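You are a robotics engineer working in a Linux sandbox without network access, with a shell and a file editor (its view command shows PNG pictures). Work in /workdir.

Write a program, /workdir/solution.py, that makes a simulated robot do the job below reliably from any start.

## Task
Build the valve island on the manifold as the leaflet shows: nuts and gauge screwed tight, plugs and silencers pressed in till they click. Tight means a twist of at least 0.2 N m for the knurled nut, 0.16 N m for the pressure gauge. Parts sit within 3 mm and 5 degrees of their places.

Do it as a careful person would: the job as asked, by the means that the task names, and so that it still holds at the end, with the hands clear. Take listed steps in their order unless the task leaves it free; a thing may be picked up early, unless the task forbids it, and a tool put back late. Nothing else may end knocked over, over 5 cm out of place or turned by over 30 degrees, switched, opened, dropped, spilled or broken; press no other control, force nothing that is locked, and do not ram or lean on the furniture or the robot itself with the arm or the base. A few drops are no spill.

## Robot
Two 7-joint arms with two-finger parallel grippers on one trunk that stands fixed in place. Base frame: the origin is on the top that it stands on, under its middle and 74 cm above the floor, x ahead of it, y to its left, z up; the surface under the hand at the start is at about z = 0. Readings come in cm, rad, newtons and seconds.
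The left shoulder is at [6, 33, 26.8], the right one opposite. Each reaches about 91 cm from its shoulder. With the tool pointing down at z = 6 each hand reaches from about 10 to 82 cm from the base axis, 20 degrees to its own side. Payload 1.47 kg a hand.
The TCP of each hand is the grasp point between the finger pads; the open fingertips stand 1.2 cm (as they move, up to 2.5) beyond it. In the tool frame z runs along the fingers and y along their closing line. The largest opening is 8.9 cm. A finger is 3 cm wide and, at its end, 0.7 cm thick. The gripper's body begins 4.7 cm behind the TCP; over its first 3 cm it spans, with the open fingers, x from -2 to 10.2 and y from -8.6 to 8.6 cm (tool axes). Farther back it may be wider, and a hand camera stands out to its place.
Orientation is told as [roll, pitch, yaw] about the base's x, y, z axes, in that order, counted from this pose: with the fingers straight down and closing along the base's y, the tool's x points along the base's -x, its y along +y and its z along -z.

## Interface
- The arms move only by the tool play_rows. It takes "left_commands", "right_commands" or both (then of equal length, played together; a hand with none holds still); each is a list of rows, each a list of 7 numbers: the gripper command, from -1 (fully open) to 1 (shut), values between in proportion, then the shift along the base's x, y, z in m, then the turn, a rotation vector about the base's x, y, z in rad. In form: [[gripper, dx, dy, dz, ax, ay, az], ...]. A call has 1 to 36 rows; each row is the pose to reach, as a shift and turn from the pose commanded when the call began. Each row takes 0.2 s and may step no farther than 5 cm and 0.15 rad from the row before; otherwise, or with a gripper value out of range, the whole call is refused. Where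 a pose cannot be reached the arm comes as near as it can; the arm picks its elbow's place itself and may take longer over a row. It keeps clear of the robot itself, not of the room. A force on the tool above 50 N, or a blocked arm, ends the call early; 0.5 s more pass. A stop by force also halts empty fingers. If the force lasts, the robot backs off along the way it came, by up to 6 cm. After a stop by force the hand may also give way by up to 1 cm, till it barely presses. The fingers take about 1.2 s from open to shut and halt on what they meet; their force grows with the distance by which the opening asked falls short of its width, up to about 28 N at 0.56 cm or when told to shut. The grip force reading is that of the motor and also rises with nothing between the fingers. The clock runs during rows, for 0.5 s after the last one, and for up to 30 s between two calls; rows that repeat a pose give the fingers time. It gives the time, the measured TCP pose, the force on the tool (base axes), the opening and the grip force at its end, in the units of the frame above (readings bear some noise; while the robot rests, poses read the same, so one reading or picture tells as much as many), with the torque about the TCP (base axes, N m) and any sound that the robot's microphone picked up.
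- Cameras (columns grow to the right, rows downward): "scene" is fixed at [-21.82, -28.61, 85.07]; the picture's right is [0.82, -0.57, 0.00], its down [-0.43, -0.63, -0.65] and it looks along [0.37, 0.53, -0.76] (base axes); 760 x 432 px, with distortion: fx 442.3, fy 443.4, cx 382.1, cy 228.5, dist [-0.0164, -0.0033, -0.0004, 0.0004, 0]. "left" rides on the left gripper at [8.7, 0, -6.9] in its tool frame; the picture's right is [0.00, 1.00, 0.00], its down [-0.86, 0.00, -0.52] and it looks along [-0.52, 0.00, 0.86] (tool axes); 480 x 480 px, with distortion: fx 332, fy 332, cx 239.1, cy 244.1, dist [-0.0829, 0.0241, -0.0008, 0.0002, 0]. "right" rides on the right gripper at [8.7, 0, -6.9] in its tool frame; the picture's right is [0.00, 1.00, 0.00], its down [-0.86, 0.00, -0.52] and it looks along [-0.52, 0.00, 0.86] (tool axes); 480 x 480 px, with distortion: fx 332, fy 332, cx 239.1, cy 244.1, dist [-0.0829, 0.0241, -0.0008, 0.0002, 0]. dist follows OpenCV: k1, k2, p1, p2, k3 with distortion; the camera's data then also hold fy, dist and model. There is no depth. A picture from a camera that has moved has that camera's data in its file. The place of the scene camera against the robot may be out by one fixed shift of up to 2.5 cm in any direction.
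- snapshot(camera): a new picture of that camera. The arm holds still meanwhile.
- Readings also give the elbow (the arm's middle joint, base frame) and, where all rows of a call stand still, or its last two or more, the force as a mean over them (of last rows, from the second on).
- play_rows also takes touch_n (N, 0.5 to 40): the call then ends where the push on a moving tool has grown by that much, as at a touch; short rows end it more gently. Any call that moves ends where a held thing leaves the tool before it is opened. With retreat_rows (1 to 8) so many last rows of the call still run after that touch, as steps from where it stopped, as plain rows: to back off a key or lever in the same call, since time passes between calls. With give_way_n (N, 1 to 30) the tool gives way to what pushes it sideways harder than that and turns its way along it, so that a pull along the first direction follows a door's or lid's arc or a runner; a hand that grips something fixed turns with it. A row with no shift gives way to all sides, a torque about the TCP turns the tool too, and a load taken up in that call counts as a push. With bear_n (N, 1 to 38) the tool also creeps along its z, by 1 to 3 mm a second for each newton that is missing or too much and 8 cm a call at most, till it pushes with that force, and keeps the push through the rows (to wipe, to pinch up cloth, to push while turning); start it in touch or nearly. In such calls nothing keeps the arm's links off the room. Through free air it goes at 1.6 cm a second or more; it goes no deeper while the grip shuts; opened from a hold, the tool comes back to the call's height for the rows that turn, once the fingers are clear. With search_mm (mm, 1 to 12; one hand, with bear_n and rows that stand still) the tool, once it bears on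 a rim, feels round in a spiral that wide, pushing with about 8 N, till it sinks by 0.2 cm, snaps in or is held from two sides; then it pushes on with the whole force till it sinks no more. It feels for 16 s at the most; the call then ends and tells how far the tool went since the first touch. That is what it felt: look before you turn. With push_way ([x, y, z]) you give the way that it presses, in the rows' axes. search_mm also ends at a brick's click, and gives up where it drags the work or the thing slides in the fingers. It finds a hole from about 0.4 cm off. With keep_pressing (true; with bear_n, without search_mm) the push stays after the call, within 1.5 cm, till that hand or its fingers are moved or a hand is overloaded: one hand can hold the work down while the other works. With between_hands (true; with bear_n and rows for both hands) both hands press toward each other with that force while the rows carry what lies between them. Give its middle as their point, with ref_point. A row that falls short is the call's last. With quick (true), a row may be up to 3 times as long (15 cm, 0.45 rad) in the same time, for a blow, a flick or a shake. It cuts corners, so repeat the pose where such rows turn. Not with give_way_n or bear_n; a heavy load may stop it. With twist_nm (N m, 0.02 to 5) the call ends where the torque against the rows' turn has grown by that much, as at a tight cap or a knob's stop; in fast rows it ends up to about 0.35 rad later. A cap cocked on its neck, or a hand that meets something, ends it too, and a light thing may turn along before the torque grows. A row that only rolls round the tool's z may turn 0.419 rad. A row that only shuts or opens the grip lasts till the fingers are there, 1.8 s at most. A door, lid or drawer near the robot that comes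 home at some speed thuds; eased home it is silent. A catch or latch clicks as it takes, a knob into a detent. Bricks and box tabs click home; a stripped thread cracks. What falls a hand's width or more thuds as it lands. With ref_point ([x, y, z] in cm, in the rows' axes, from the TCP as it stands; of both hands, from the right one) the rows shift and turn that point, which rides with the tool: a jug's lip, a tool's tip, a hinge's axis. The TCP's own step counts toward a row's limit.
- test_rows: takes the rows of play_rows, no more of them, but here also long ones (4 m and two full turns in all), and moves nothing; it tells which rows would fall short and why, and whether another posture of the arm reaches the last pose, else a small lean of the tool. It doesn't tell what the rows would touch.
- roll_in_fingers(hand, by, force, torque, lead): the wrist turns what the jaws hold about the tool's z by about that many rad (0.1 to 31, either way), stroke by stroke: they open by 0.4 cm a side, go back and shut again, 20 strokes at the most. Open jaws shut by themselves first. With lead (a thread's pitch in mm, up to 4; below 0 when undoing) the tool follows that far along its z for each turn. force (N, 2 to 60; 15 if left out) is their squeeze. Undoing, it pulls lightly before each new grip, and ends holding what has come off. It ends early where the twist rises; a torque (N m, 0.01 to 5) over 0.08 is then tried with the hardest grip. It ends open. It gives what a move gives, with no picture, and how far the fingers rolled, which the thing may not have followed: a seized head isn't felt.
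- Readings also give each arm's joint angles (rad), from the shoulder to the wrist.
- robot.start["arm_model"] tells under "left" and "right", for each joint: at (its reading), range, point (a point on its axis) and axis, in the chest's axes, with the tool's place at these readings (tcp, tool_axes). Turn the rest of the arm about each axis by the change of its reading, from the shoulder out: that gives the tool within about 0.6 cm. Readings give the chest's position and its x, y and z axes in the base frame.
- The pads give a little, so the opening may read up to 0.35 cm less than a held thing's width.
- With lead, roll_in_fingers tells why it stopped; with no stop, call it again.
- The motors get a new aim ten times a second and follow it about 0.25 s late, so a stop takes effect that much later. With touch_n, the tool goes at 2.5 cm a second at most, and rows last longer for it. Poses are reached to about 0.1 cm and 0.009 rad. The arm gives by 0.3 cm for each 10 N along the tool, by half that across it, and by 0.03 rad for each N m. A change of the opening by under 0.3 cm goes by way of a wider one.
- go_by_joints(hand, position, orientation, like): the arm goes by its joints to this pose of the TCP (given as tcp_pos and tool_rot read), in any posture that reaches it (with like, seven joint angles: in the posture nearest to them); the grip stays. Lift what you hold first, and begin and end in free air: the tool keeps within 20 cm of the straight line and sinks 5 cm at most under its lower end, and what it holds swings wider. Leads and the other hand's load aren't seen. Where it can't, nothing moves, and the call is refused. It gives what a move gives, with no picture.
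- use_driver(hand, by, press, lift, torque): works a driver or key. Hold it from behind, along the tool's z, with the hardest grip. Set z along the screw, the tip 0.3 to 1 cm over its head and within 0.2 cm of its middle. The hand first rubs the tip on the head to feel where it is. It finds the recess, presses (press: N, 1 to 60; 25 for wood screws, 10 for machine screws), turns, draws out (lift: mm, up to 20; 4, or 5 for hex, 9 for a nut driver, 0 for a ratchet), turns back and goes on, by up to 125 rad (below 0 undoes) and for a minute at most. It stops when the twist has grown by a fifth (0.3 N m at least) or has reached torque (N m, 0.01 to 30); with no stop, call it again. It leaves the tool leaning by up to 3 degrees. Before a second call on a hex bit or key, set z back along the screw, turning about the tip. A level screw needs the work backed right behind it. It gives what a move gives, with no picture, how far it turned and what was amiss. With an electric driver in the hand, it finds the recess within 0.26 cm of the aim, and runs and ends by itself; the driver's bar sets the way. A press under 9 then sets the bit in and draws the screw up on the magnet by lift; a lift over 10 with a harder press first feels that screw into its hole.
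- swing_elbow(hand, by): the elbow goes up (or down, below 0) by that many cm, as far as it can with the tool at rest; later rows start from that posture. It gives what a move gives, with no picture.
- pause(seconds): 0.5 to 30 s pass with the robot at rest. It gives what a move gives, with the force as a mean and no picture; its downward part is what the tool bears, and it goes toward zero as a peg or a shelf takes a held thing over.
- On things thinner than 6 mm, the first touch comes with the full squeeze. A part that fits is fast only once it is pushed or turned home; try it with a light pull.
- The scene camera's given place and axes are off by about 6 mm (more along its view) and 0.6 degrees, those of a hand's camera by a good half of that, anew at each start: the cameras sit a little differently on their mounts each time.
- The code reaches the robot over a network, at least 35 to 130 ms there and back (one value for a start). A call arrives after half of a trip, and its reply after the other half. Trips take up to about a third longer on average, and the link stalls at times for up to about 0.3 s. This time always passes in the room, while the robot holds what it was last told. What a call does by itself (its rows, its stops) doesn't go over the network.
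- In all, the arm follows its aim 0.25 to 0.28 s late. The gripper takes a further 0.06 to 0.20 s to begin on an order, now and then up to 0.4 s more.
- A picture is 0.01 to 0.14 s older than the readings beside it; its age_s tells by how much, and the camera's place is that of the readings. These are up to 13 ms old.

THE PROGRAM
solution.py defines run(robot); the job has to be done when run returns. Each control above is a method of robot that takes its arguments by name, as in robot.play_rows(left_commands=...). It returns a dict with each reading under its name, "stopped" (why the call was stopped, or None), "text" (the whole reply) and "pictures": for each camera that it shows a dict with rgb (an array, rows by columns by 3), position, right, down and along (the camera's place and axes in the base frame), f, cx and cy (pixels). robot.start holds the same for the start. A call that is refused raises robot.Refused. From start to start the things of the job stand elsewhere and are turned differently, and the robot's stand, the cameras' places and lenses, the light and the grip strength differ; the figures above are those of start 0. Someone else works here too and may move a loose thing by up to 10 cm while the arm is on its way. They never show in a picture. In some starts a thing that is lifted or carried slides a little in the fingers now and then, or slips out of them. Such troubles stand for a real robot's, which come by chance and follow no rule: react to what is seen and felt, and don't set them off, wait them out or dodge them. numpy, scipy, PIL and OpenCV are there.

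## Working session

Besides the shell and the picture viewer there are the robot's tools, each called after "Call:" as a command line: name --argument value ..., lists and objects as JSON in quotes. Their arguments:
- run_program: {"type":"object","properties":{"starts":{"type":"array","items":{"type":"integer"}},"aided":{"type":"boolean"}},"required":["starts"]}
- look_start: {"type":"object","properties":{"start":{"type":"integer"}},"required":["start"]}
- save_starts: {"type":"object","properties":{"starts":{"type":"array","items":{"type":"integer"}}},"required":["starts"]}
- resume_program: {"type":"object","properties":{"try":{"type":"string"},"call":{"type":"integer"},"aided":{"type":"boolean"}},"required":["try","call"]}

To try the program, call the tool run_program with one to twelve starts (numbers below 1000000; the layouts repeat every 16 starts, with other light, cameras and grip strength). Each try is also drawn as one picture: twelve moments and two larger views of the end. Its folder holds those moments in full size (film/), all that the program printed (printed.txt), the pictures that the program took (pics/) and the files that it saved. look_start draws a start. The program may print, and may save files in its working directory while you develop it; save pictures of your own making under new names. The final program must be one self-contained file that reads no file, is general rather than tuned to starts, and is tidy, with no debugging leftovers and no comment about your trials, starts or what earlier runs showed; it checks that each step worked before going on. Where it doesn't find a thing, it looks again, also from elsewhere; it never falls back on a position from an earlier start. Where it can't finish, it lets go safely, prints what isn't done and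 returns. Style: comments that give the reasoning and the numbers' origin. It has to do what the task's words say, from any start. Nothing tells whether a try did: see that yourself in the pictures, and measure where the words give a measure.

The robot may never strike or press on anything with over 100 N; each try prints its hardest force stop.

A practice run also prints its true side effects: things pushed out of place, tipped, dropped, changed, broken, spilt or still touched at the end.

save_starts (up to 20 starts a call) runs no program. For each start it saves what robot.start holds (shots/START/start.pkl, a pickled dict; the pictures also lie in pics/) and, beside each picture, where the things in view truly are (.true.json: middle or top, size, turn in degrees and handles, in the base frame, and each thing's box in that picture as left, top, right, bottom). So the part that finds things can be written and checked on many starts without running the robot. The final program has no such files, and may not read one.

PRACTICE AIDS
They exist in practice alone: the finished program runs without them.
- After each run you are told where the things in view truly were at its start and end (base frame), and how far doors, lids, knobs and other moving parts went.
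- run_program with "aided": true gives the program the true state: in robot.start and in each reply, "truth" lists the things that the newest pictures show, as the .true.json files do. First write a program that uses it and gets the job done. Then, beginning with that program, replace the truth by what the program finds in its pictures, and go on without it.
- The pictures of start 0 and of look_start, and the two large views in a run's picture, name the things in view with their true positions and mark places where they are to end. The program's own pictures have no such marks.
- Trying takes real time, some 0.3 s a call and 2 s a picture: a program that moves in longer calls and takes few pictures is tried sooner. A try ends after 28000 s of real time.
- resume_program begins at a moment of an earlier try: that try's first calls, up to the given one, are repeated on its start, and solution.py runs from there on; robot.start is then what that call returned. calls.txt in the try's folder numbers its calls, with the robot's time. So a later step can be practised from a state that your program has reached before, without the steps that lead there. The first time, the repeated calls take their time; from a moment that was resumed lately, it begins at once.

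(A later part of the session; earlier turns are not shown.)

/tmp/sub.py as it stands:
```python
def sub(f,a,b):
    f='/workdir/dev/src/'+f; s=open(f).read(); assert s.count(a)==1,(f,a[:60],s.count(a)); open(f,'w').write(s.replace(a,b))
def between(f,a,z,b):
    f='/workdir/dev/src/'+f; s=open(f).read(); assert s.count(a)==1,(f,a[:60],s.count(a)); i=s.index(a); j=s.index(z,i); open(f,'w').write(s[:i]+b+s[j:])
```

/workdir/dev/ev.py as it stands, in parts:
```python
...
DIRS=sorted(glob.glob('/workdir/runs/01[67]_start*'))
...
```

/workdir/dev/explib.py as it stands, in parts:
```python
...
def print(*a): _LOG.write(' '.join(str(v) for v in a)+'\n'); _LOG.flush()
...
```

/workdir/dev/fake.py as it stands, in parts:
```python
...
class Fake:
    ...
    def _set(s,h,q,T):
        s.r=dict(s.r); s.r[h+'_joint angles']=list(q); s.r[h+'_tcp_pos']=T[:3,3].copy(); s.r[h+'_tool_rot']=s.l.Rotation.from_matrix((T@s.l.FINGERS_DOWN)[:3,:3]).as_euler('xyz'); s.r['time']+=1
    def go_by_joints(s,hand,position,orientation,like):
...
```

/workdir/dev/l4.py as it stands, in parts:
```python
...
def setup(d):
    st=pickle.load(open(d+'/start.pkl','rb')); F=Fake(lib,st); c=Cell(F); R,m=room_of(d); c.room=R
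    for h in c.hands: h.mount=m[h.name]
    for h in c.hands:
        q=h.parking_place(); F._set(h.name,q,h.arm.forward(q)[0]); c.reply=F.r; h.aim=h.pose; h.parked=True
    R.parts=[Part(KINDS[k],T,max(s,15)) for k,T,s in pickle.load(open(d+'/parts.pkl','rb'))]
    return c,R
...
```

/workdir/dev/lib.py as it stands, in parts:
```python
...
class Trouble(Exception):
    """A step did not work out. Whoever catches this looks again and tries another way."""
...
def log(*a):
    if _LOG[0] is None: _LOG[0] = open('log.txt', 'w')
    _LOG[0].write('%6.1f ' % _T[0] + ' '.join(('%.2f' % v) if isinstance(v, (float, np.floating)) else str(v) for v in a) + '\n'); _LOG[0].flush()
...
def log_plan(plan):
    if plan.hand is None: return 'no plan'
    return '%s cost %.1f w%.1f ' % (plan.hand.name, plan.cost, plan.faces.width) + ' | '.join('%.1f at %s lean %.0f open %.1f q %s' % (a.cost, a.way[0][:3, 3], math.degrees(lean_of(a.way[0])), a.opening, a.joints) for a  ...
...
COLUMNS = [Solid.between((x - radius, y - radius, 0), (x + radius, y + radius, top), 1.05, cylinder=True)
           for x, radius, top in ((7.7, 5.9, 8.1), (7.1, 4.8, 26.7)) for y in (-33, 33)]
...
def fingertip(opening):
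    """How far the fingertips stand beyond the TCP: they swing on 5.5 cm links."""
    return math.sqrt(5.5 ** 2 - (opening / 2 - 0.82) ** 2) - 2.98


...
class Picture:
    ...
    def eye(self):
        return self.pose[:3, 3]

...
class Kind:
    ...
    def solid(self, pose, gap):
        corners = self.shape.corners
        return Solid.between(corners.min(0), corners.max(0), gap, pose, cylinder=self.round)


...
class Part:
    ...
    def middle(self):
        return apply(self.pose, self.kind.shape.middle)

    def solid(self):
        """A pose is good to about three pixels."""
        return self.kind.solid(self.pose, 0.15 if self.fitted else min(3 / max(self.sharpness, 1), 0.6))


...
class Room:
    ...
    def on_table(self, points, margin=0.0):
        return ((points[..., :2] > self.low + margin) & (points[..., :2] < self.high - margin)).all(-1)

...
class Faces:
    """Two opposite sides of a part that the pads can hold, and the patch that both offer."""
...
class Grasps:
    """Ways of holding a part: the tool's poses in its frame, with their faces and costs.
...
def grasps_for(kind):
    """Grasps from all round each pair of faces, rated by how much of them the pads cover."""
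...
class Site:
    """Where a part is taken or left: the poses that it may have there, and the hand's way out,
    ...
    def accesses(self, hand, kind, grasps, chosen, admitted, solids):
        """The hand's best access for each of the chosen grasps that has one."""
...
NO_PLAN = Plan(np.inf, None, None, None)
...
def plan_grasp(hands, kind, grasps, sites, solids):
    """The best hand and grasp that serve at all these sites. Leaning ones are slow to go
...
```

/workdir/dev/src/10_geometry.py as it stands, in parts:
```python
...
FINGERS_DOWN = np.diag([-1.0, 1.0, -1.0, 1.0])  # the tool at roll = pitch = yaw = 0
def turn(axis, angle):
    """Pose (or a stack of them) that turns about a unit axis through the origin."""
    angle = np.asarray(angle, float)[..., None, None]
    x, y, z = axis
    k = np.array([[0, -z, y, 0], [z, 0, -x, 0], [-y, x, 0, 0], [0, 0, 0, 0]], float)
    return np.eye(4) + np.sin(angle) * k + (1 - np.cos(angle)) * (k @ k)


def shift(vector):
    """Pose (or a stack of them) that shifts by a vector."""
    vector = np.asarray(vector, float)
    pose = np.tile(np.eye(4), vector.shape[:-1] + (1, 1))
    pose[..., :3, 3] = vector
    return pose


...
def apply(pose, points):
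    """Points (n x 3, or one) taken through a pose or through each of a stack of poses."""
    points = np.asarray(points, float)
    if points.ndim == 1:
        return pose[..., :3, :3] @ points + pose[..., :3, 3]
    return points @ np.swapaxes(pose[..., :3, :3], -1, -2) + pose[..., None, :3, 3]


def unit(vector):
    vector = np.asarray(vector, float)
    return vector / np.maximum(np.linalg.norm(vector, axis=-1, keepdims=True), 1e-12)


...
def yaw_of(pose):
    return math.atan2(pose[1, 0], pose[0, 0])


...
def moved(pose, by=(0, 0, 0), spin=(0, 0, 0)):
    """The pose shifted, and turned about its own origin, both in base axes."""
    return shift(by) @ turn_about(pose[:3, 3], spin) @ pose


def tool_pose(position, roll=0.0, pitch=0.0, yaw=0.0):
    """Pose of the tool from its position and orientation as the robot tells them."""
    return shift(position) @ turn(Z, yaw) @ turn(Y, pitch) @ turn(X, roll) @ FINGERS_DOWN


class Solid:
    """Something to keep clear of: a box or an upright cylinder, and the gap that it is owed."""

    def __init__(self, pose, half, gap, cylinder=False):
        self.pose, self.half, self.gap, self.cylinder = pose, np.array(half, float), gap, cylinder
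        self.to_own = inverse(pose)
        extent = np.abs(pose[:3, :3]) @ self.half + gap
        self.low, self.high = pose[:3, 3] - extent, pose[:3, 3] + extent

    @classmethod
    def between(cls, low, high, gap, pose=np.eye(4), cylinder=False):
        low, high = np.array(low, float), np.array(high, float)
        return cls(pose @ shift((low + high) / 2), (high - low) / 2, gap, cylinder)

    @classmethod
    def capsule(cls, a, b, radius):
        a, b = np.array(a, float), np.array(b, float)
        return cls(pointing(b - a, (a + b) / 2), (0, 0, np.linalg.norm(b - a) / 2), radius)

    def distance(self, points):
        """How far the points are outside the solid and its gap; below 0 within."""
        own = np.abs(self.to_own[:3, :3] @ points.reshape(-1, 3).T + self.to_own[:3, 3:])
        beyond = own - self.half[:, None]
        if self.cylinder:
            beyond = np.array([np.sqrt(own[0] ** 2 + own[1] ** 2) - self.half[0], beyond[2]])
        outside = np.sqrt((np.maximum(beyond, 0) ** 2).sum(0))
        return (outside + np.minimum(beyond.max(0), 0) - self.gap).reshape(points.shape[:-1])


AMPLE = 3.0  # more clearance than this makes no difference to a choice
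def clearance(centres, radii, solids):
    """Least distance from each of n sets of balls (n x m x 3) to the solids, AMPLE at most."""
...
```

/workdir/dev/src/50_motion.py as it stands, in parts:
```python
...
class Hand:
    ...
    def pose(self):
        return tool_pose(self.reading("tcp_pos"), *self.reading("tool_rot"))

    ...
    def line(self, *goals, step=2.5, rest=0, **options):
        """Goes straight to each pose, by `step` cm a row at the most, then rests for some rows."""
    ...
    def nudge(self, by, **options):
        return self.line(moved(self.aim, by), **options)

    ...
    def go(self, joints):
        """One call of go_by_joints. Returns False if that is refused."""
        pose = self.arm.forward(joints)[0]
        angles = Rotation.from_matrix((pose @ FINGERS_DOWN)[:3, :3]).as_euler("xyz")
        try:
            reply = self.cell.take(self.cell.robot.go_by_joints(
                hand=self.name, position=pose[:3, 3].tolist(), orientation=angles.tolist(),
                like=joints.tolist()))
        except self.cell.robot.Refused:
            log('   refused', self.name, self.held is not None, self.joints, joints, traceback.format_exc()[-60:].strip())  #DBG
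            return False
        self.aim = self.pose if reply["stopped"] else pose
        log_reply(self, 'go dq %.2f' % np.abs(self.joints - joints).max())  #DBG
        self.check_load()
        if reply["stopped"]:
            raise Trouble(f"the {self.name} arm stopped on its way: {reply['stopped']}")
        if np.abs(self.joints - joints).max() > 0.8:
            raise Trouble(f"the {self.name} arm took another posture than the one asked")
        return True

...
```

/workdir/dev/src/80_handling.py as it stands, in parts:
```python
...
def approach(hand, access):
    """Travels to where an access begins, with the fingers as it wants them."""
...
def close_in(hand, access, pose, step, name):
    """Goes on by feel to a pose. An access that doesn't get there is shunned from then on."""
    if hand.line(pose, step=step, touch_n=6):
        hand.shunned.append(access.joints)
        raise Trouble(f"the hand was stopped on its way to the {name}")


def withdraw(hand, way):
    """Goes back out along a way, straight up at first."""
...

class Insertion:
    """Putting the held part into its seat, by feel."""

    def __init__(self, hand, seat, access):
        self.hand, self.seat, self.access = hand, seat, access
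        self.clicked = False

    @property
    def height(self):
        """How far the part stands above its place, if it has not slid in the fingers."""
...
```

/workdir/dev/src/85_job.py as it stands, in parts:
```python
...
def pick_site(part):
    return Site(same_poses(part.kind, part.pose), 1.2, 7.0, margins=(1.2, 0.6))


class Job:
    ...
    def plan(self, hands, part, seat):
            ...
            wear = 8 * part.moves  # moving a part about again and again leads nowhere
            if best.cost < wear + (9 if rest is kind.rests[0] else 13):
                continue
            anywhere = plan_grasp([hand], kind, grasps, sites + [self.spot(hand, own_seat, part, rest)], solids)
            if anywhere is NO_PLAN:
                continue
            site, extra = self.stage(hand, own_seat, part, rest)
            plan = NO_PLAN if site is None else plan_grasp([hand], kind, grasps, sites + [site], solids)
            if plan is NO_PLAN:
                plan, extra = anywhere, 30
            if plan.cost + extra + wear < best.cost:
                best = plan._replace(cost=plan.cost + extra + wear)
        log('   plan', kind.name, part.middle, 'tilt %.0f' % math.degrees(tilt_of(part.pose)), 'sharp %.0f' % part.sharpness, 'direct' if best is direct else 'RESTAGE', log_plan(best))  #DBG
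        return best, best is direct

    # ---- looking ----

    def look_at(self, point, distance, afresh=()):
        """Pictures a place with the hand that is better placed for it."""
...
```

```bash
cd /workdir/dev/src; python - <<'EOF'
import sys; sys.path.insert(0,'/tmp')
from sub import *
sub('10_geometry.py','''class Solid:
''','''def angles_of(tool):
    """The tool's roll, pitch and yaw, as the robot takes them."""
    yaw = yaw_of(tool @ FINGERS_DOWN)
    rest = turn(Z, -yaw) @ tool @ FINGERS_DOWN
    return [math.atan2(-rest[1, 2], rest[1, 1]), math.atan2(-rest[2, 0], rest[0, 0]), yaw]


class Solid:
''')
sub('50_motion.py','''        angles = Rotation.from_matrix((pose @ FINGERS_DOWN)[:3, :3]).as_euler("xyz")
''','')
sub('50_motion.py','orientation=angles.tolist(),','orientation=angles_of(pose),')
sub('80_handling.py','''class Insertion:
''','''def plan_shove(cell, part):
    """How to push a part 7 cm toward the open with the backs of the shut fingers. That is planned
    like a grasp of nothing behind it, which has to serve before and after the push."""
    solids, corners = cell.room.solids([part]), apply(part.pose, part.kind.shape.corners)
    standing = [solid for solid in solids + COLUMNS if solid.high[2] > part.middle[2]]
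    here = shift((*part.middle[:2], corners[:, 2].min()))
    lengthwise = max(part.pose[:2, :3].T, key=lambda axis: round(np.linalg.norm(axis), 1))
    best = NO_PLAN
    for angle in math.atan2(*lengthwise[::-1]) + np.arange(8) * math.pi / 4:
        ahead = turn(Z, angle)[:3, 0]
        room = clearance(corners + np.arange(8)[:, None, None] * ahead, np.zeros(len(corners)), standing)
        if room.min() < min(room[0], 0) - 0.1 or not cell.room.on_table(part.middle + 7 * ahead, 6):
            continue
        behind = (((corners - part.middle) @ ahead).min() - 1.8) * ahead
        tools = [shift(behind + (0.5 + 1.5 * abs(math.sin(lean))) * Z) @ turn(Z, angle + side)
                 @ turn(Y, lean) @ FINGERS_DOWN @ shift(-fingertip(0.0) * Z)
                 for lean in np.arange(-3, 4) * 0.26 for side in (math.pi / 2, -math.pi / 2)]
        nothing = Faces((0, 0, 0), "y", 0.0, (0, 0))
        grasps = Grasps(tools, [nothing] * 14, [AMPLE - room[-1]] * 14, np.arange(14))
        sites = [Site(shift(way * ahead)[None] @ here, 3.5, 4.0, margins=(0.0,)) for way in (0, 4, 8)]
        plan = plan_grasp(cell.hands, part.kind, grasps, sites, solids)
        if plan.cost < best.cost:
            best = plan
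    return best


def shove(part, plan):
    """Pushes a part as planned, till something holds it up at the latest."""
    hand, (begin, _, end) = plan.hand, plan.accesses
    approach(hand, begin)
    way = begin.way
    try:
        close_in(hand, begin, way[1], 0.5, part.kind.name)
        close_in(hand, begin, way[0], 0.3, part.kind.name)
        hand.line(end.way[0], step=0.5, touch_n=8)
        by = (hand.aim - way[0])[:3, 3] * (1, 1, 0)
        hand.nudge(-0.8 * unit(by))
        way = shift(by - 0.8 * unit(by)) @ way
        part.pose, part.sharpness = moved(part.pose, by - unit(by)), 0.0
    finally:
        withdraw(hand, way)


class Insertion:
''')
sub('85_job.py','''        if plan is NO_PLAN:
            part.in_the_way = False
            raise Trouble(f"no hand gets at a {part.kind.name}")
''','''        if plan is NO_PLAN:
            plan = plan_shove(self.cell, part)
            log('   shove', part.kind.name, part.middle, log_plan(plan))  #DBG
            if plan is NO_PLAN:
                part.in_the_way = False
                raise Trouble(f"no hand gets at a {part.kind.name}")
            shove(part, plan)
            return self.look_at(part.middle, 28)
''')
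EOF
sed -i "s/s.l.Rotation.from_matrix((T@s.l.FINGERS_DOWN)\[:3,:3\]).as_euler('xyz')/s.l.angles_of(T)/" ../fake.py
cd /workdir; python dev/build.py lib; cat > /tmp/h2.py <<'EOF'
import sys; sys.path.insert(0,'/workdir/dev')
from l4 import *
T=Rotation.random(5).as_matrix()
for r in list(T)+[turn(Y,math.pi/2)[:3,:3]@turn(X,.3)[:3,:3]@FINGERS_DOWN[:3,:3]]:
    P=np.eye(4); P[:3,:3]=r; print(np.abs(tool_pose((0,0,0),*angles_of(P))-P).max())
for d,at in ((DIRS[12],(11.71,24.26)),(DIRS[14],(10.51,24.42))):
    c,R=setup(d); p=min(R.parts,key=lambda p:np.linalg.norm(p.middle[:2]-at)); t=time.time()
    P=plan_shove(c,p); print(p.kind.name,p.middle,log_plan(P),time.time()-t)
    by=P.accesses[2].place[:3,3]-P.accesses[0].place[:3,3]; p.pose=moved(p.pose,by*7/8)
    print('  then',p.middle,log_plan(plan_grasp(c.hands,p.kind,grasps_for(p.kind),[pick_site(p)],R.solids([p]))))
EOF
export OMP_NUM_THREADS=1 OPENBLAS_NUM_THREADS=1; python /tmp/h2.py
```

```text
/workdir/dev/lib.py 2682 lines
3.3306690738754696e-16
2.220446049250313e-16
2.220446049250313e-16
1.1102230246251565e-16
1.1102230246251565e-16
0.0
coil [11.71 24.26  1.38] right cost 6.2 w0.0 1.6 at [17.14 26.08  3.38] lean 30 open 0.0 q [1.29 0.38 0.   2.03 0.84 0.51 1.62] | 1.6 at [13.7  24.03  3.38] lean 30 open 0.0 q [1.36 0.31 0.   2.15 0.9  0.45 1.62] | 2.2 at [10.27 21.98  3.38] lean 30 open 0.0 q [1.44 0.24 0.   2.25 0.95 0.39 1.62] 1.3156006336212158
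  then [ 5.7  20.67  1.38] left cost 4.1 w2.8 2.3 at [ 3.02 19.07  3.27] lean 30 open 4.0 q [ 2.2  -0.45  0.    2.85 -0.21  1.24 -0.29]
blue valve [10.51 24.42  1.7 ] left cost 9.2 w0.0 1.9 at [16.83 24.66  3.38] lean 30 open 0.0 q [ 0.99 -0.5   0.    2.89 -0.18  1.26 -0.25] | 2.3 at [12.94 23.74  3.38] lean 30 open 0.0 q [ 1.15 -0.55  0.    2.92 -0.1   1.29 -0.14] | 3.0 at [ 9.05 22.82  3.38] lean 30 open 0.0 q [ 1.31 -0.57  0.    2.93 -0.01  1.31 -0.02] 1.612785816192627
  then [ 3.7  22.81  1.7 ] left cost 4.3 w2.6 3.1 at [ 2.2  22.46  2.98] lean 45 open 3.8 q [ 2.58 -0.19  0.    2.76 -0.24  1.33 -0.18]
```

```bash
cd /workdir && wc -l dev/src/* && cat dev/build.py
```

```text
    21 dev/src/00_head.py
    29 dev/src/05_debug.py
   168 dev/src/10_geometry.py
   182 dev/src/20_arm.py
   115 dev/src/30_picture.py
    52 dev/src/32_colours.py
   151 dev/src/33_shapes.py
    63 dev/src/35_kinds.py
    99 dev/src/36_manifold.py
    62 dev/src/38_edges.py
   158 dev/src/39_match.py
   125 dev/src/40_room.py
   342 dev/src/50_motion.py
   122 dev/src/60_survey.py
   240 dev/src/70_grasps.py
   425 dev/src/80_handling.py
   309 dev/src/85_job.py
    19 dev/src/90_run.py
  2682 total
import sys,glob,re,os
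# build.py [final] [extra script] [-x prefix ...]
args=sys.argv[1:]; final='final' in args
parts=sorted(glob.glob('/workdir/dev/src/*.py'))
upto=[a for a in args if a.isdigit()]
if upto: parts=[p for p in parts if int(os.path.basename(p)[:2])<=int(upto[0])]
if final: parts=[p for p in parts if 'debug' not in p]
src=''.join(open(p).read() for p in parts+[a for a in args if a.endswith('.py')])
if final: src=''.join(l for l in src.splitlines(True) if '#DBG' not in l)
out='/workdir/dev/lib.py' if 'lib' in args else '/workdir/solution.py'
open(out,'w').write(src.rstrip()+'\n'); compile(src,out,'exec'); print(out,src.count('\n'),'lines')
```

```bash
cd /workdir && cat dev/src/80_handling*
```

```text
# --------------------------------------------------------------------------------------
# Taking parts and putting them in
# --------------------------------------------------------------------------------------
TIGHT = {NUT: 0.2, GAUGE: 0.16}  # N m, as the task says
CLICKS = (PLUG, SILENCER)


class Seat:
    """A part's place on the manifold.

    The part meets the rim of its hole or the top of its stud `depth` cm above that place, and is
    surely in once it has sunk by `entry` more: about half of what it sinks without force.
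    """

    def __init__(self, name, kind, pose, depth, entry):
        self.name, self.kind, self.pose, self.depth, self.entry = name, kind, pose, depth, entry
        # A thread is best started with the tool upright, which can turn it at once.
        self.site = Site(same_poses(kind, pose), depth + 0.7, 4.0, lean_cost=2.0 if kind in TIGHT else 0.5)
        self.part = None  # what is in it,
        self.suspect = False  # whether working on that has gone wrong,
        self.fast = False  # whether it has been felt to be home, clicked or tight,
        self.done = False  # and whether it has then been found in its place


def approach(hand, access):
    """Travels to where an access begins, with the fingers as it wants them."""
    hand.other.park()
    if hand.held is None:
        hand.grip(min(access.opening, hand.asked))
    if effort(hand.joints - access.joints) > 0.05:
        hand.travel(access.joints)
    if hand.held is None:
        hand.grip(access.opening)


def close_in(hand, access, pose, step, name):
    """Goes on by feel to a pose. An access that doesn't get there is shunned from then on."""
    if hand.line(pose, step=step, touch_n=6):
        hand.shunned.append(access.joints)
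        raise Trouble(f"the hand was stopped on its way to the {name}")


def withdraw(hand, way):
    """Goes back out along a way, straight up at first."""
    rise = way[1][2, 3] - hand.aim[2, 3]
    if rise > 0.1:
        hand.nudge(rise * Z, step=min(0.4 * rise + 0.3, 1.5))
    if hand.line(way[-1]):
        raise Trouble("the hand stopped on its way out")


def fit_held(picture, shape, pose):
    """Fits a held part's edges with no more freedom than a grasp's and the camera's errors need.

    The camera lies between the planes of the pads, so the fingers hide nothing of the part.
    """
    across, closing, along = picture.tool[:3, :3].T
    freedom = np.array([(*0.06 * across, 0, 0, 0), (*0.1 * closing, 0, 0, 0), (*0.05 * along, 0, 0, 0),
                        (0, 0, 0, *0.01 * closing), (0, 0, 0, *0.01 * along)])
    return fit_edges(shape, pose, [picture], freedom, reaches=(4, 2.5, 1.5, 1.5))


def squared(hold, faces):
    """A hold with the faces drawn in between the pads and squared to them."""
    _, axis, _, middle = (hold @ faces.pose)[:3].T
    return shift(-middle[1] * Y) @ turn_about(middle, np.cross(axis, Y * np.sign(axis[1]))) @ hold


def take(hand, part, plan):
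    """Grips a part, sees that it is between the fingers as planned, and lifts it."""
    access, faces = plan.accesses[0], plan.faces
    try:
        close_in(hand, access, access.way[1], 0.5, part.kind.name)
        close_in(hand, access, access.way[0], 0.3, part.kind.name)
        hand.settle(access.way[0])
        hand.grip(0.0)
        if not -0.4 < hand.opening - faces.width < 0.3:
            raise Trouble(f"the fingers shut to {hand.opening:.1f} cm on the {part.kind.name}")
        hold = squared(inverse(hand.pose) @ access.place, faces)
        picture = hand.snapshot("grip")
        pose, support = fit_held(picture, part.kind.shape, hand.pose @ hold)
        log('   gripped', part.kind.name, 'support %.2f' % support, *difference(inverse(hand.pose) @ pose, hold), log_truth(part, picture, hand.pose @ hold))  #DBG
        # The same doubt three times over comes from the light rather than from the part.
        if support < 0.42 and hand.refusals < 2:
            hand.refusals += 1
            raise Trouble(f"the {part.kind.name} is not between the fingers as it should be")
        hand.held, hand.faces, hand.hold, hand.sure, hand.refusals = part, faces, hold, True, 0
        hand.cell.room.parts.remove(part)
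    except Trouble:
        hand.grip(access.opening)
        part.sharpness = min(part.sharpness, SHARP / 2)
        raise
    finally:
        withdraw(hand, access.way)


def let_go(hand, opening):
    """Opens the fingers and tells the room where the part is."""
    part, hand.held = hand.held, None
    part.pose = hand.pose @ hand.hold
    hand.cell.room.parts.append(part)
    hand.grip(opening)
    return part


def follow_slip(hand):
    """Sees whether the held part has slid or tipped between the pads, and if so notes its hold.

    One picture hardly tells a shift along the line of sight, so slips count by how likely they
    are: weight pulls a part down and tips it about the pads, but doesn't push it aside.
    """
    picture, shape = hand.snapshot("hold"), hand.held.kind.shape
    known, (_, closing, _, pads) = hand.pose @ hand.hold, hand.pose[:3].T
    slips = np.array(list(itertools.product(np.arange(-1, 7) * 0.25, *[np.arange(-3, 4) * 0.3] * 2)))
    doubts = 0.08 + np.abs(slips) @ (0.03, 0.4, 0.12) + 0.1 * (slips[:, 0] < 0)
    found, best = known, fit_held(picture, shape, known)[1]
    log('   hold', hand.held.kind.name, 'support %.2f' % best, log_truth(hand.held, picture, known))  #DBG
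    for doubt, (drop, aside, tip) in sorted(zip(doubts, slips), key=lambda slip: slip[0]):
        if 0.85 - doubt < best:  # no picture bears out more of the edges than that
            break
        guess = shift(aside * np.cross(closing, Z) - drop * Z) @ turn_about(pads, tip / shape.radius * closing)
        pose, support = fit_held(picture, shape, guess @ known)
        if support - doubt > best and support > 0.5:
            found, best = pose, support - doubt
    if found is not known:
        hand.hold = squared(inverse(hand.pose) @ fit_held(picture, shape, found)[0], hand.faces)
        log('   SLIP', 'merit %.2f' % best, *difference(hand.pose @ hand.hold, known), log_truth(hand.held, picture, hand.pose @ hand.hold))  #DBG
    return found is not known


def set_down(hand, access):
    """Sets the held part on the open table, where whatever it touches first is the table."""
    try:
        if not hand.line(access.way[1], step=0.5, touch_n=6):
            hand.line(moved(access.way[0], -0.8 * Z), step=0.12, touch_n=2.5)
        part = let_go(hand, access.opening)
        part.pose, part.sharpness = moved(part.pose, (access.place - part.pose)[2, 3] * Z), SHARP / 2
        part.moves, part.in_the_way = part.moves + 1, False
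    finally:
        withdraw(hand, access.way)


def plan_shove(cell, part):
    """How to push a part 7 cm toward the open with the backs of the shut fingers. That is planned
    like a grasp of nothing behind it, which has to serve before and after the push."""
    solids, corners = cell.room.solids([part]), apply(part.pose, part.kind.shape.corners)
    standing = [solid for solid in solids + COLUMNS if solid.high[2] > part.middle[2]]
    here = shift((*part.middle[:2], corners[:, 2].min()))
    lengthwise = max(part.pose[:2, :3].T, key=lambda axis: round(np.linalg.norm(axis), 1))
    best = NO_PLAN
    for angle in math.atan2(*lengthwise[::-1]) + np.arange(8) * math.pi / 4:
        ahead = turn(Z, angle)[:3, 0]
        room = clearance(corners + np.arange(8)[:, None, None] * ahead, np.zeros(len(corners)), standing)
        if room.min() < min(room[0], 0) - 0.1 or not cell.room.on_table(part.middle + 7 * ahead, 6):
            continue
        behind = (((corners - part.middle) @ ahead).min() - 1.8) * ahead
        tools = [shift(behind + (0.5 + 1.5 * abs(math.sin(lean))) * Z) @ turn(Z, angle + side)
                 @ turn(Y, lean) @ FINGERS_DOWN @ shift(-fingertip(0.0) * Z)
                 for lean in np.arange(-3, 4) * 0.26 for side in (math.pi / 2, -math.pi / 2)]
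        nothing = Faces((0, 0, 0), "y", 0.0, (0, 0))
        grasps = Grasps(tools, [nothing] * 14, [AMPLE - room[-1]] * 14, np.arange(14))
        sites = [Site(shift(way * ahead)[None] @ here, 3.5, 4.0, margins=(0.0,)) for way in (0, 4, 8)]
        plan = plan_grasp(cell.hands, part.kind, grasps, sites, solids)
        if plan.cost < best.cost:
            best = plan
    return best


def shove(part, plan):
    """Pushes a part as planned, till something holds it up at the latest."""
    hand, (begin, _, end) = plan.hand, plan.accesses
    approach(hand, begin)
    way = begin.way
    try:
        close_in(hand, begin, way[1], 0.5, part.kind.name)
        close_in(hand, begin, way[0], 0.3, part.kind.name)
        hand.line(end.way[0], step=0.5, touch_n=8)
        by = (hand.aim - way[0])[:3, 3] * (1, 1, 0)
        hand.nudge(-0.8 * unit(by))
        way = shift(by - 0.8 * unit(by)) @ way
        part.pose, part.sharpness = moved(part.pose, by - unit(by)), 0.0
    finally:
        withdraw(hand, way)


class Insertion:
    """Putting the held part into its seat, by feel."""

    def __init__(self, hand, seat, access):
        self.hand, self.seat, self.access = hand, seat, access
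        self.clicked = False

    @property
    def height(self):
        """How far the part stands above its place, if it has not slid in the fingers."""
        return (self.hand.pose @ self.hand.hold)[2, 3] - self.seat.pose[2, 3]

    def listen(self):
        self.clicked |= bool(re.search(r"heard:.*(snap|click)", self.hand.cell.reply["text"]))
        log('      height', self.height, 'clicked' if self.clicked else '')  #DBG

    def sink(self, to, force, step=0.12):
        """Lowers the part to a height, or till it bears. The robot stops 0.25 s late, which at
        0.12 cm a row adds some 4 N. Returns whether it bore."""
        stopped = self.hand.nudge((to - self.height) * Z, step=step, touch_n=force)
        self.listen()
        return bool(stopped)

    def search(self):
        """Has the robot feel round with the part, and push it in as far as it will go."""
        hand, force = self.hand, 16 if self.seat.kind is PLUG else 10
        still = [(0.0, hand.aim)] * 2
        found = hand.play(still, bear_n=force, search_mm=4, push_way=[0, 0, -1])
        self.listen()
        if not found:  # the spiral has ended anywhere, and may be pushing the part aside
            hand.play(still * 3, give_way_n=2)
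            hand.aim = hand.pose

    def run(self):
        hand, seat = self.hand, self.seat
        try:
            self.find_entry()
            if seat.kind in TIGHT:
                self.start_thread()
            else:
                seat.fast = self.click() if seat.kind in CLICKS else self.slide()
            seat.part = let_go(hand, self.access.opening)
            seat.part.pose, seat.part.fitted = seat.pose, True
        except Trouble:
            hand.sure = False
            raise
        finally:
            withdraw(hand, self.access.way)

    def find_entry(self):
        """Studs and holes have 0.05 cm of play, so a part often lands on their chamfer and needs
        a search. That reaches 0.4 cm; more tries lie along the pads, where a part may slide.

        A part that hangs lower than thought meets the rim early, so the first touch counts.
        """
        hand, seat = self.hand, self.seat
        home, rim = self.access.place @ inverse(hand.hold), seat.depth
        for offset in (0, 0.4, -0.4):
            above = moved(home, offset * unit(np.cross(home[:3, 1], Z)) + (rim + 0.45) * Z)
            if not hand.line(above, step=0.5, touch_n=6):
                hand.settle(above)
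                self.sink(seat.depth - seat.entry - 0.4, 4)
            rim = max(rim, self.height)
            if rim > seat.depth + 1.0:
                hand.shunned.append(self.access.joints)
                raise Trouble(f"something is in the way over the place of the {seat.name}")
            if self.height > seat.depth - seat.entry:
                self.search()
            if self.height < rim - seat.entry:
                return
            hand.nudge((rim + 0.45 - self.height) * Z)
        raise Trouble(f"the {seat.name} finds no way in")

    def slide(self):
        """Down the stud, where a search frees a part that binds, and onto the pin that holds the
        part straight."""
        hand = self.hand
        stud = apply(self.seat.pose, self.seat.kind.shape.prisms[1].base)
        for _ in range(2):
            if self.height > 1.1 and self.sink(1.0, 8, step=0.5):
                self.search()
        for yaw in (0, 0, 0.025, -0.05, 0.075, -0.1, 0.05):  # half a degree is 0.04 cm at the pin
            if yaw:
                hand.line(shift(0.2 * Z) @ turn_about(stud, yaw * Z) @ hand.aim, step=0.2)
            bore = self.sink(-0.5, 10, step=0.15)
            if self.height < 0.15:
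                return bore and self.height > -0.2
            # The stud, which guides the part by now, is to have its way with the tool.
            hand.line(moved(hand.aim, (hand.pose - hand.aim)[:3, 3] * (1, 1, 0)))
        if self.height > 0.9:
            raise Trouble(f"the {self.seat.name} sticks {self.height:.1f} cm above its place")
        return False

    def click(self):
        """Pushes the part past its catch, which takes up to 15 N; the pads slip at about 20 N."""
        if not self.clicked or self.height > 0.13:
            self.sink(-0.6, 15)
        if abs(self.height) > 0.15:
            return False
        if not self.clicked:  # a click may go unheard: a light pull tells
            self.clicked = bool(self.hand.nudge(0.5 * Z, step=0.07, touch_n=3)) and self.height < 0.2
            self.sink(-0.3, 5)
        return self.clicked

    def start_thread(self):
        """Turns the part under a light push, as far as there is room, before it is let go."""
        hand, axis = self.hand, self.seat.pose[:3, 3]
        poses = np.array([turn_about(axis, -angle * Z) @ hand.aim for angle in np.arange(1, 13) * 0.125])
        joints, solids, count = hand.joints, hand.surroundings(), 0
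        balls = hand_balls(self.access.opening)
        for pose in poses:
            (joints,), (valid,) = hand.arm.solve(pose[None], seed=joints)
            if not valid or abs(joints[6]) > 2.6 or hand.slack(joints[None], solids, balls)[0] < 0.1:
                break
            count += 1
        if count:
            hand.play([(0.0, moved(pose, -0.1 * Z)) for pose in poses[:count]], twist_nm=0.2)
            turned = turn_about(axis, difference(hand.aim, self.access.way[0])[1] * Z)
            self.access = self.access._replace(way=turned @ self.access.way)


def plan_upright(cell, seat, point, width, opening, spans):
    """A hand, and its access with the fingers straight down to a point in a seat's frame, from
    which it can roll clockwise by one of these numbers of sixteenths of half a turn."""
    rolls = turn(Z, -np.arange(32) * math.pi / 16)
    tools = seat.pose @ shift(point) @ rolls @ FINGERS_DOWN @ shift(-fingertip(width) * Z)
    ways = Site(None, 3.5, 1.5).ways(tools)
    slack = way_slack(ways, width, opening, cell.room.solids([seat.part]), 0.05)
    best = (np.inf, None, None, 0)
    for hand, posture in itertools.product(cell.hands, POSTURES):
        costs, joints = arm_costs(hand, ways, [posture])
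        costs = np.where(slack > 0.05, costs + 1.2 * np.maximum(0.5 - slack, 0), np.inf)
        for begin, span in itertools.product(range(32), spans):
            index = (begin + np.arange(span + 1)) % 32
            cost = costs[index].max() + (24 / span if span else 0)  # short strokes take longer
            if cost < best[0] and np.abs(np.diff(joints[index], axis=0)).max(initial=0) < 0.5:
                best = (cost, hand, Access(cost, seat.pose, ways[:, begin], joints[begin], opening), span)
    if best[1] is None:
        raise Trouble(f"no hand gets at the {seat.name} from above")
    log('   upright', best[1].name, 'cost', best[0], 'span', best[3], best[2].joints)  #DBG
    return best[1:]


def press(cell, seat):
    """Presses on a seat's part with the shut fingertips, hard enough for a catch if it has one.
    Returns by how much its top then stands too high."""
    # Valves and coils are pressed over the pin that they sit on, clear of their stud.
    shape = seat.kind.shape
    point = (-1.7, 0, shape.prisms[0].length) if shape.radius > 3.5 else (0, 0, shape.corners[:, 2].max())
    hand, access, _ = plan_upright(cell, seat, point, 0.0, 0.0, [0])
    approach(hand, access)
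    try:
        if not hand.line(moved(access.way[0], 1.7 * Z), step=0.5, touch_n=6):
            hand.settle(hand.aim)
            hand.line(moved(access.way[0], -1.2 * Z), step=0.15, touch_n=4 if seat.kind in TIGHT else 20)
        log('   pressed', seat.name, hand.pose[2, 3] - access.way[0][2, 3])  #DBG
        return hand.pose[2, 3] - access.way[0][2, 3]
    finally:
        withdraw(hand, access.way)


class Screwing:
    """Running a nut or the gauge down its thread, stroke by stroke, and tightening it."""

    def __init__(self, cell, seat):
        self.seat, self.tight = seat, TIGHT[seat.kind]
        faces = FACES[seat.kind][0]
        # The pads are long enough to cover the part all the way down its thread.
        tips = (0, 0, 0.45 if seat.kind is NUT else 1.9)
        self.hand, self.access, span = plan_upright(cell, seat, tips, faces.width, faces.width + 0.9,
                                                    (16, 12, 8, 6, 4))
        self.width = faces.width
        self.stroke = 0.985 * span * math.pi / 16  # just short of half a turn at the most
        self.angle = self.turned = 0.0

    def poses(self, to, step):
        """The tool's poses from here to an angle of the stroke. Going forward it sinks a little
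        faster than the thread does, so as to keep a light push on it."""
        angles = np.linspace(self.angle, to, math.ceil(abs(to - self.angle) / step) + 1)
        return [moved(self.centre, -0.03 * angle * Z, -angle * Z) for angle in (*angles[1:], to)]

    def turn(self, to, step, **options):
        """Turns the part on to an angle of the stroke. Returns whether that was cut short."""
        stopped = self.hand.play([(0.0, pose) for pose in self.poses(to, step)], **options)
        if stopped:
            halfway = moved(self.centre, spin=-self.stroke / 2 * Z)
            to = self.stroke / 2 - difference(self.hand.aim, halfway)[1][2]
        self.angle, self.turned = to, self.turned + to - self.angle
        return bool(stopped)

    def regrip(self):
        """Opens, rolls back to the stroke's beginning and shuts."""
        hand = self.hand
        back = [(self.access.opening, pose) for pose in [hand.aim] * 2 + self.poses(0.0, 0.4)]
        if hand.play(back * bool(self.angle) + [(0.0, self.centre)] * 2):
            raise Trouble(f"the fingers met something round the {self.seat.name}")
        self.angle = 0.0
        if abs(hand.opening - self.width) > 0.4:
            raise Trouble(f"the fingers shut to {hand.opening:.1f} cm on the {self.seat.name}")

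    def tighten(self):
        """Turns on in small steps and reads the twist at rest. Returns the most that it held for
        two steps; that is all the pads can give once they ride over the nut's corners, which they
        do every eighth of a turn."""
        twists, most = [], 0.0
        while most < 1.5 * self.tight and len(twists) < 22:
            if self.angle > self.stroke - 0.05:
                self.regrip()
            self.turn(self.angle + 0.05, 0.06)
            twists.append(self.hand.reading("torque")[2])
            most = max(most, np.mean(twists[-2:]) if len(twists) > 1 else 0)
        log('   twists', np.array(twists), 'most', most, 'turned', self.turned)  #DBG
        return most

    def run(self):
        """Returns True once the part is tight, or False if the arm has to come anew first."""
        hand, access = self.hand, self.access
        approach(hand, access)
        self.seat.suspect = True
        try:
            close_in(hand, access, access.way[0], 0.5, self.seat.name)
            hand.settle(access.way[0])
            self.centre = hand.aim
            # The threads take 41 and 25 rad. The gauge's wide drum doesn't slip in the pads, so
            # it is turned slowly enough for a stop to come in time.
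            while self.turned < 60:
                self.regrip()
                if self.turned and abs(hand.joints[2] - access.joints[2]) > 0.6:
                    return False  # the robot has let the elbow wander
                if self.turn(self.stroke, 0.4 if self.seat.kind is NUT else 0.22, twist_nm=0.13):
                    if self.tighten() > 1.1 * self.tight:
                        return True
            raise Trouble(f"the {self.seat.name} turns without getting tight")
        finally:
            hand.grip(access.opening)
            way = access.way.copy()
            way[:, :3, :3] = hand.aim[:3, :3]
            withdraw(hand, way)
```

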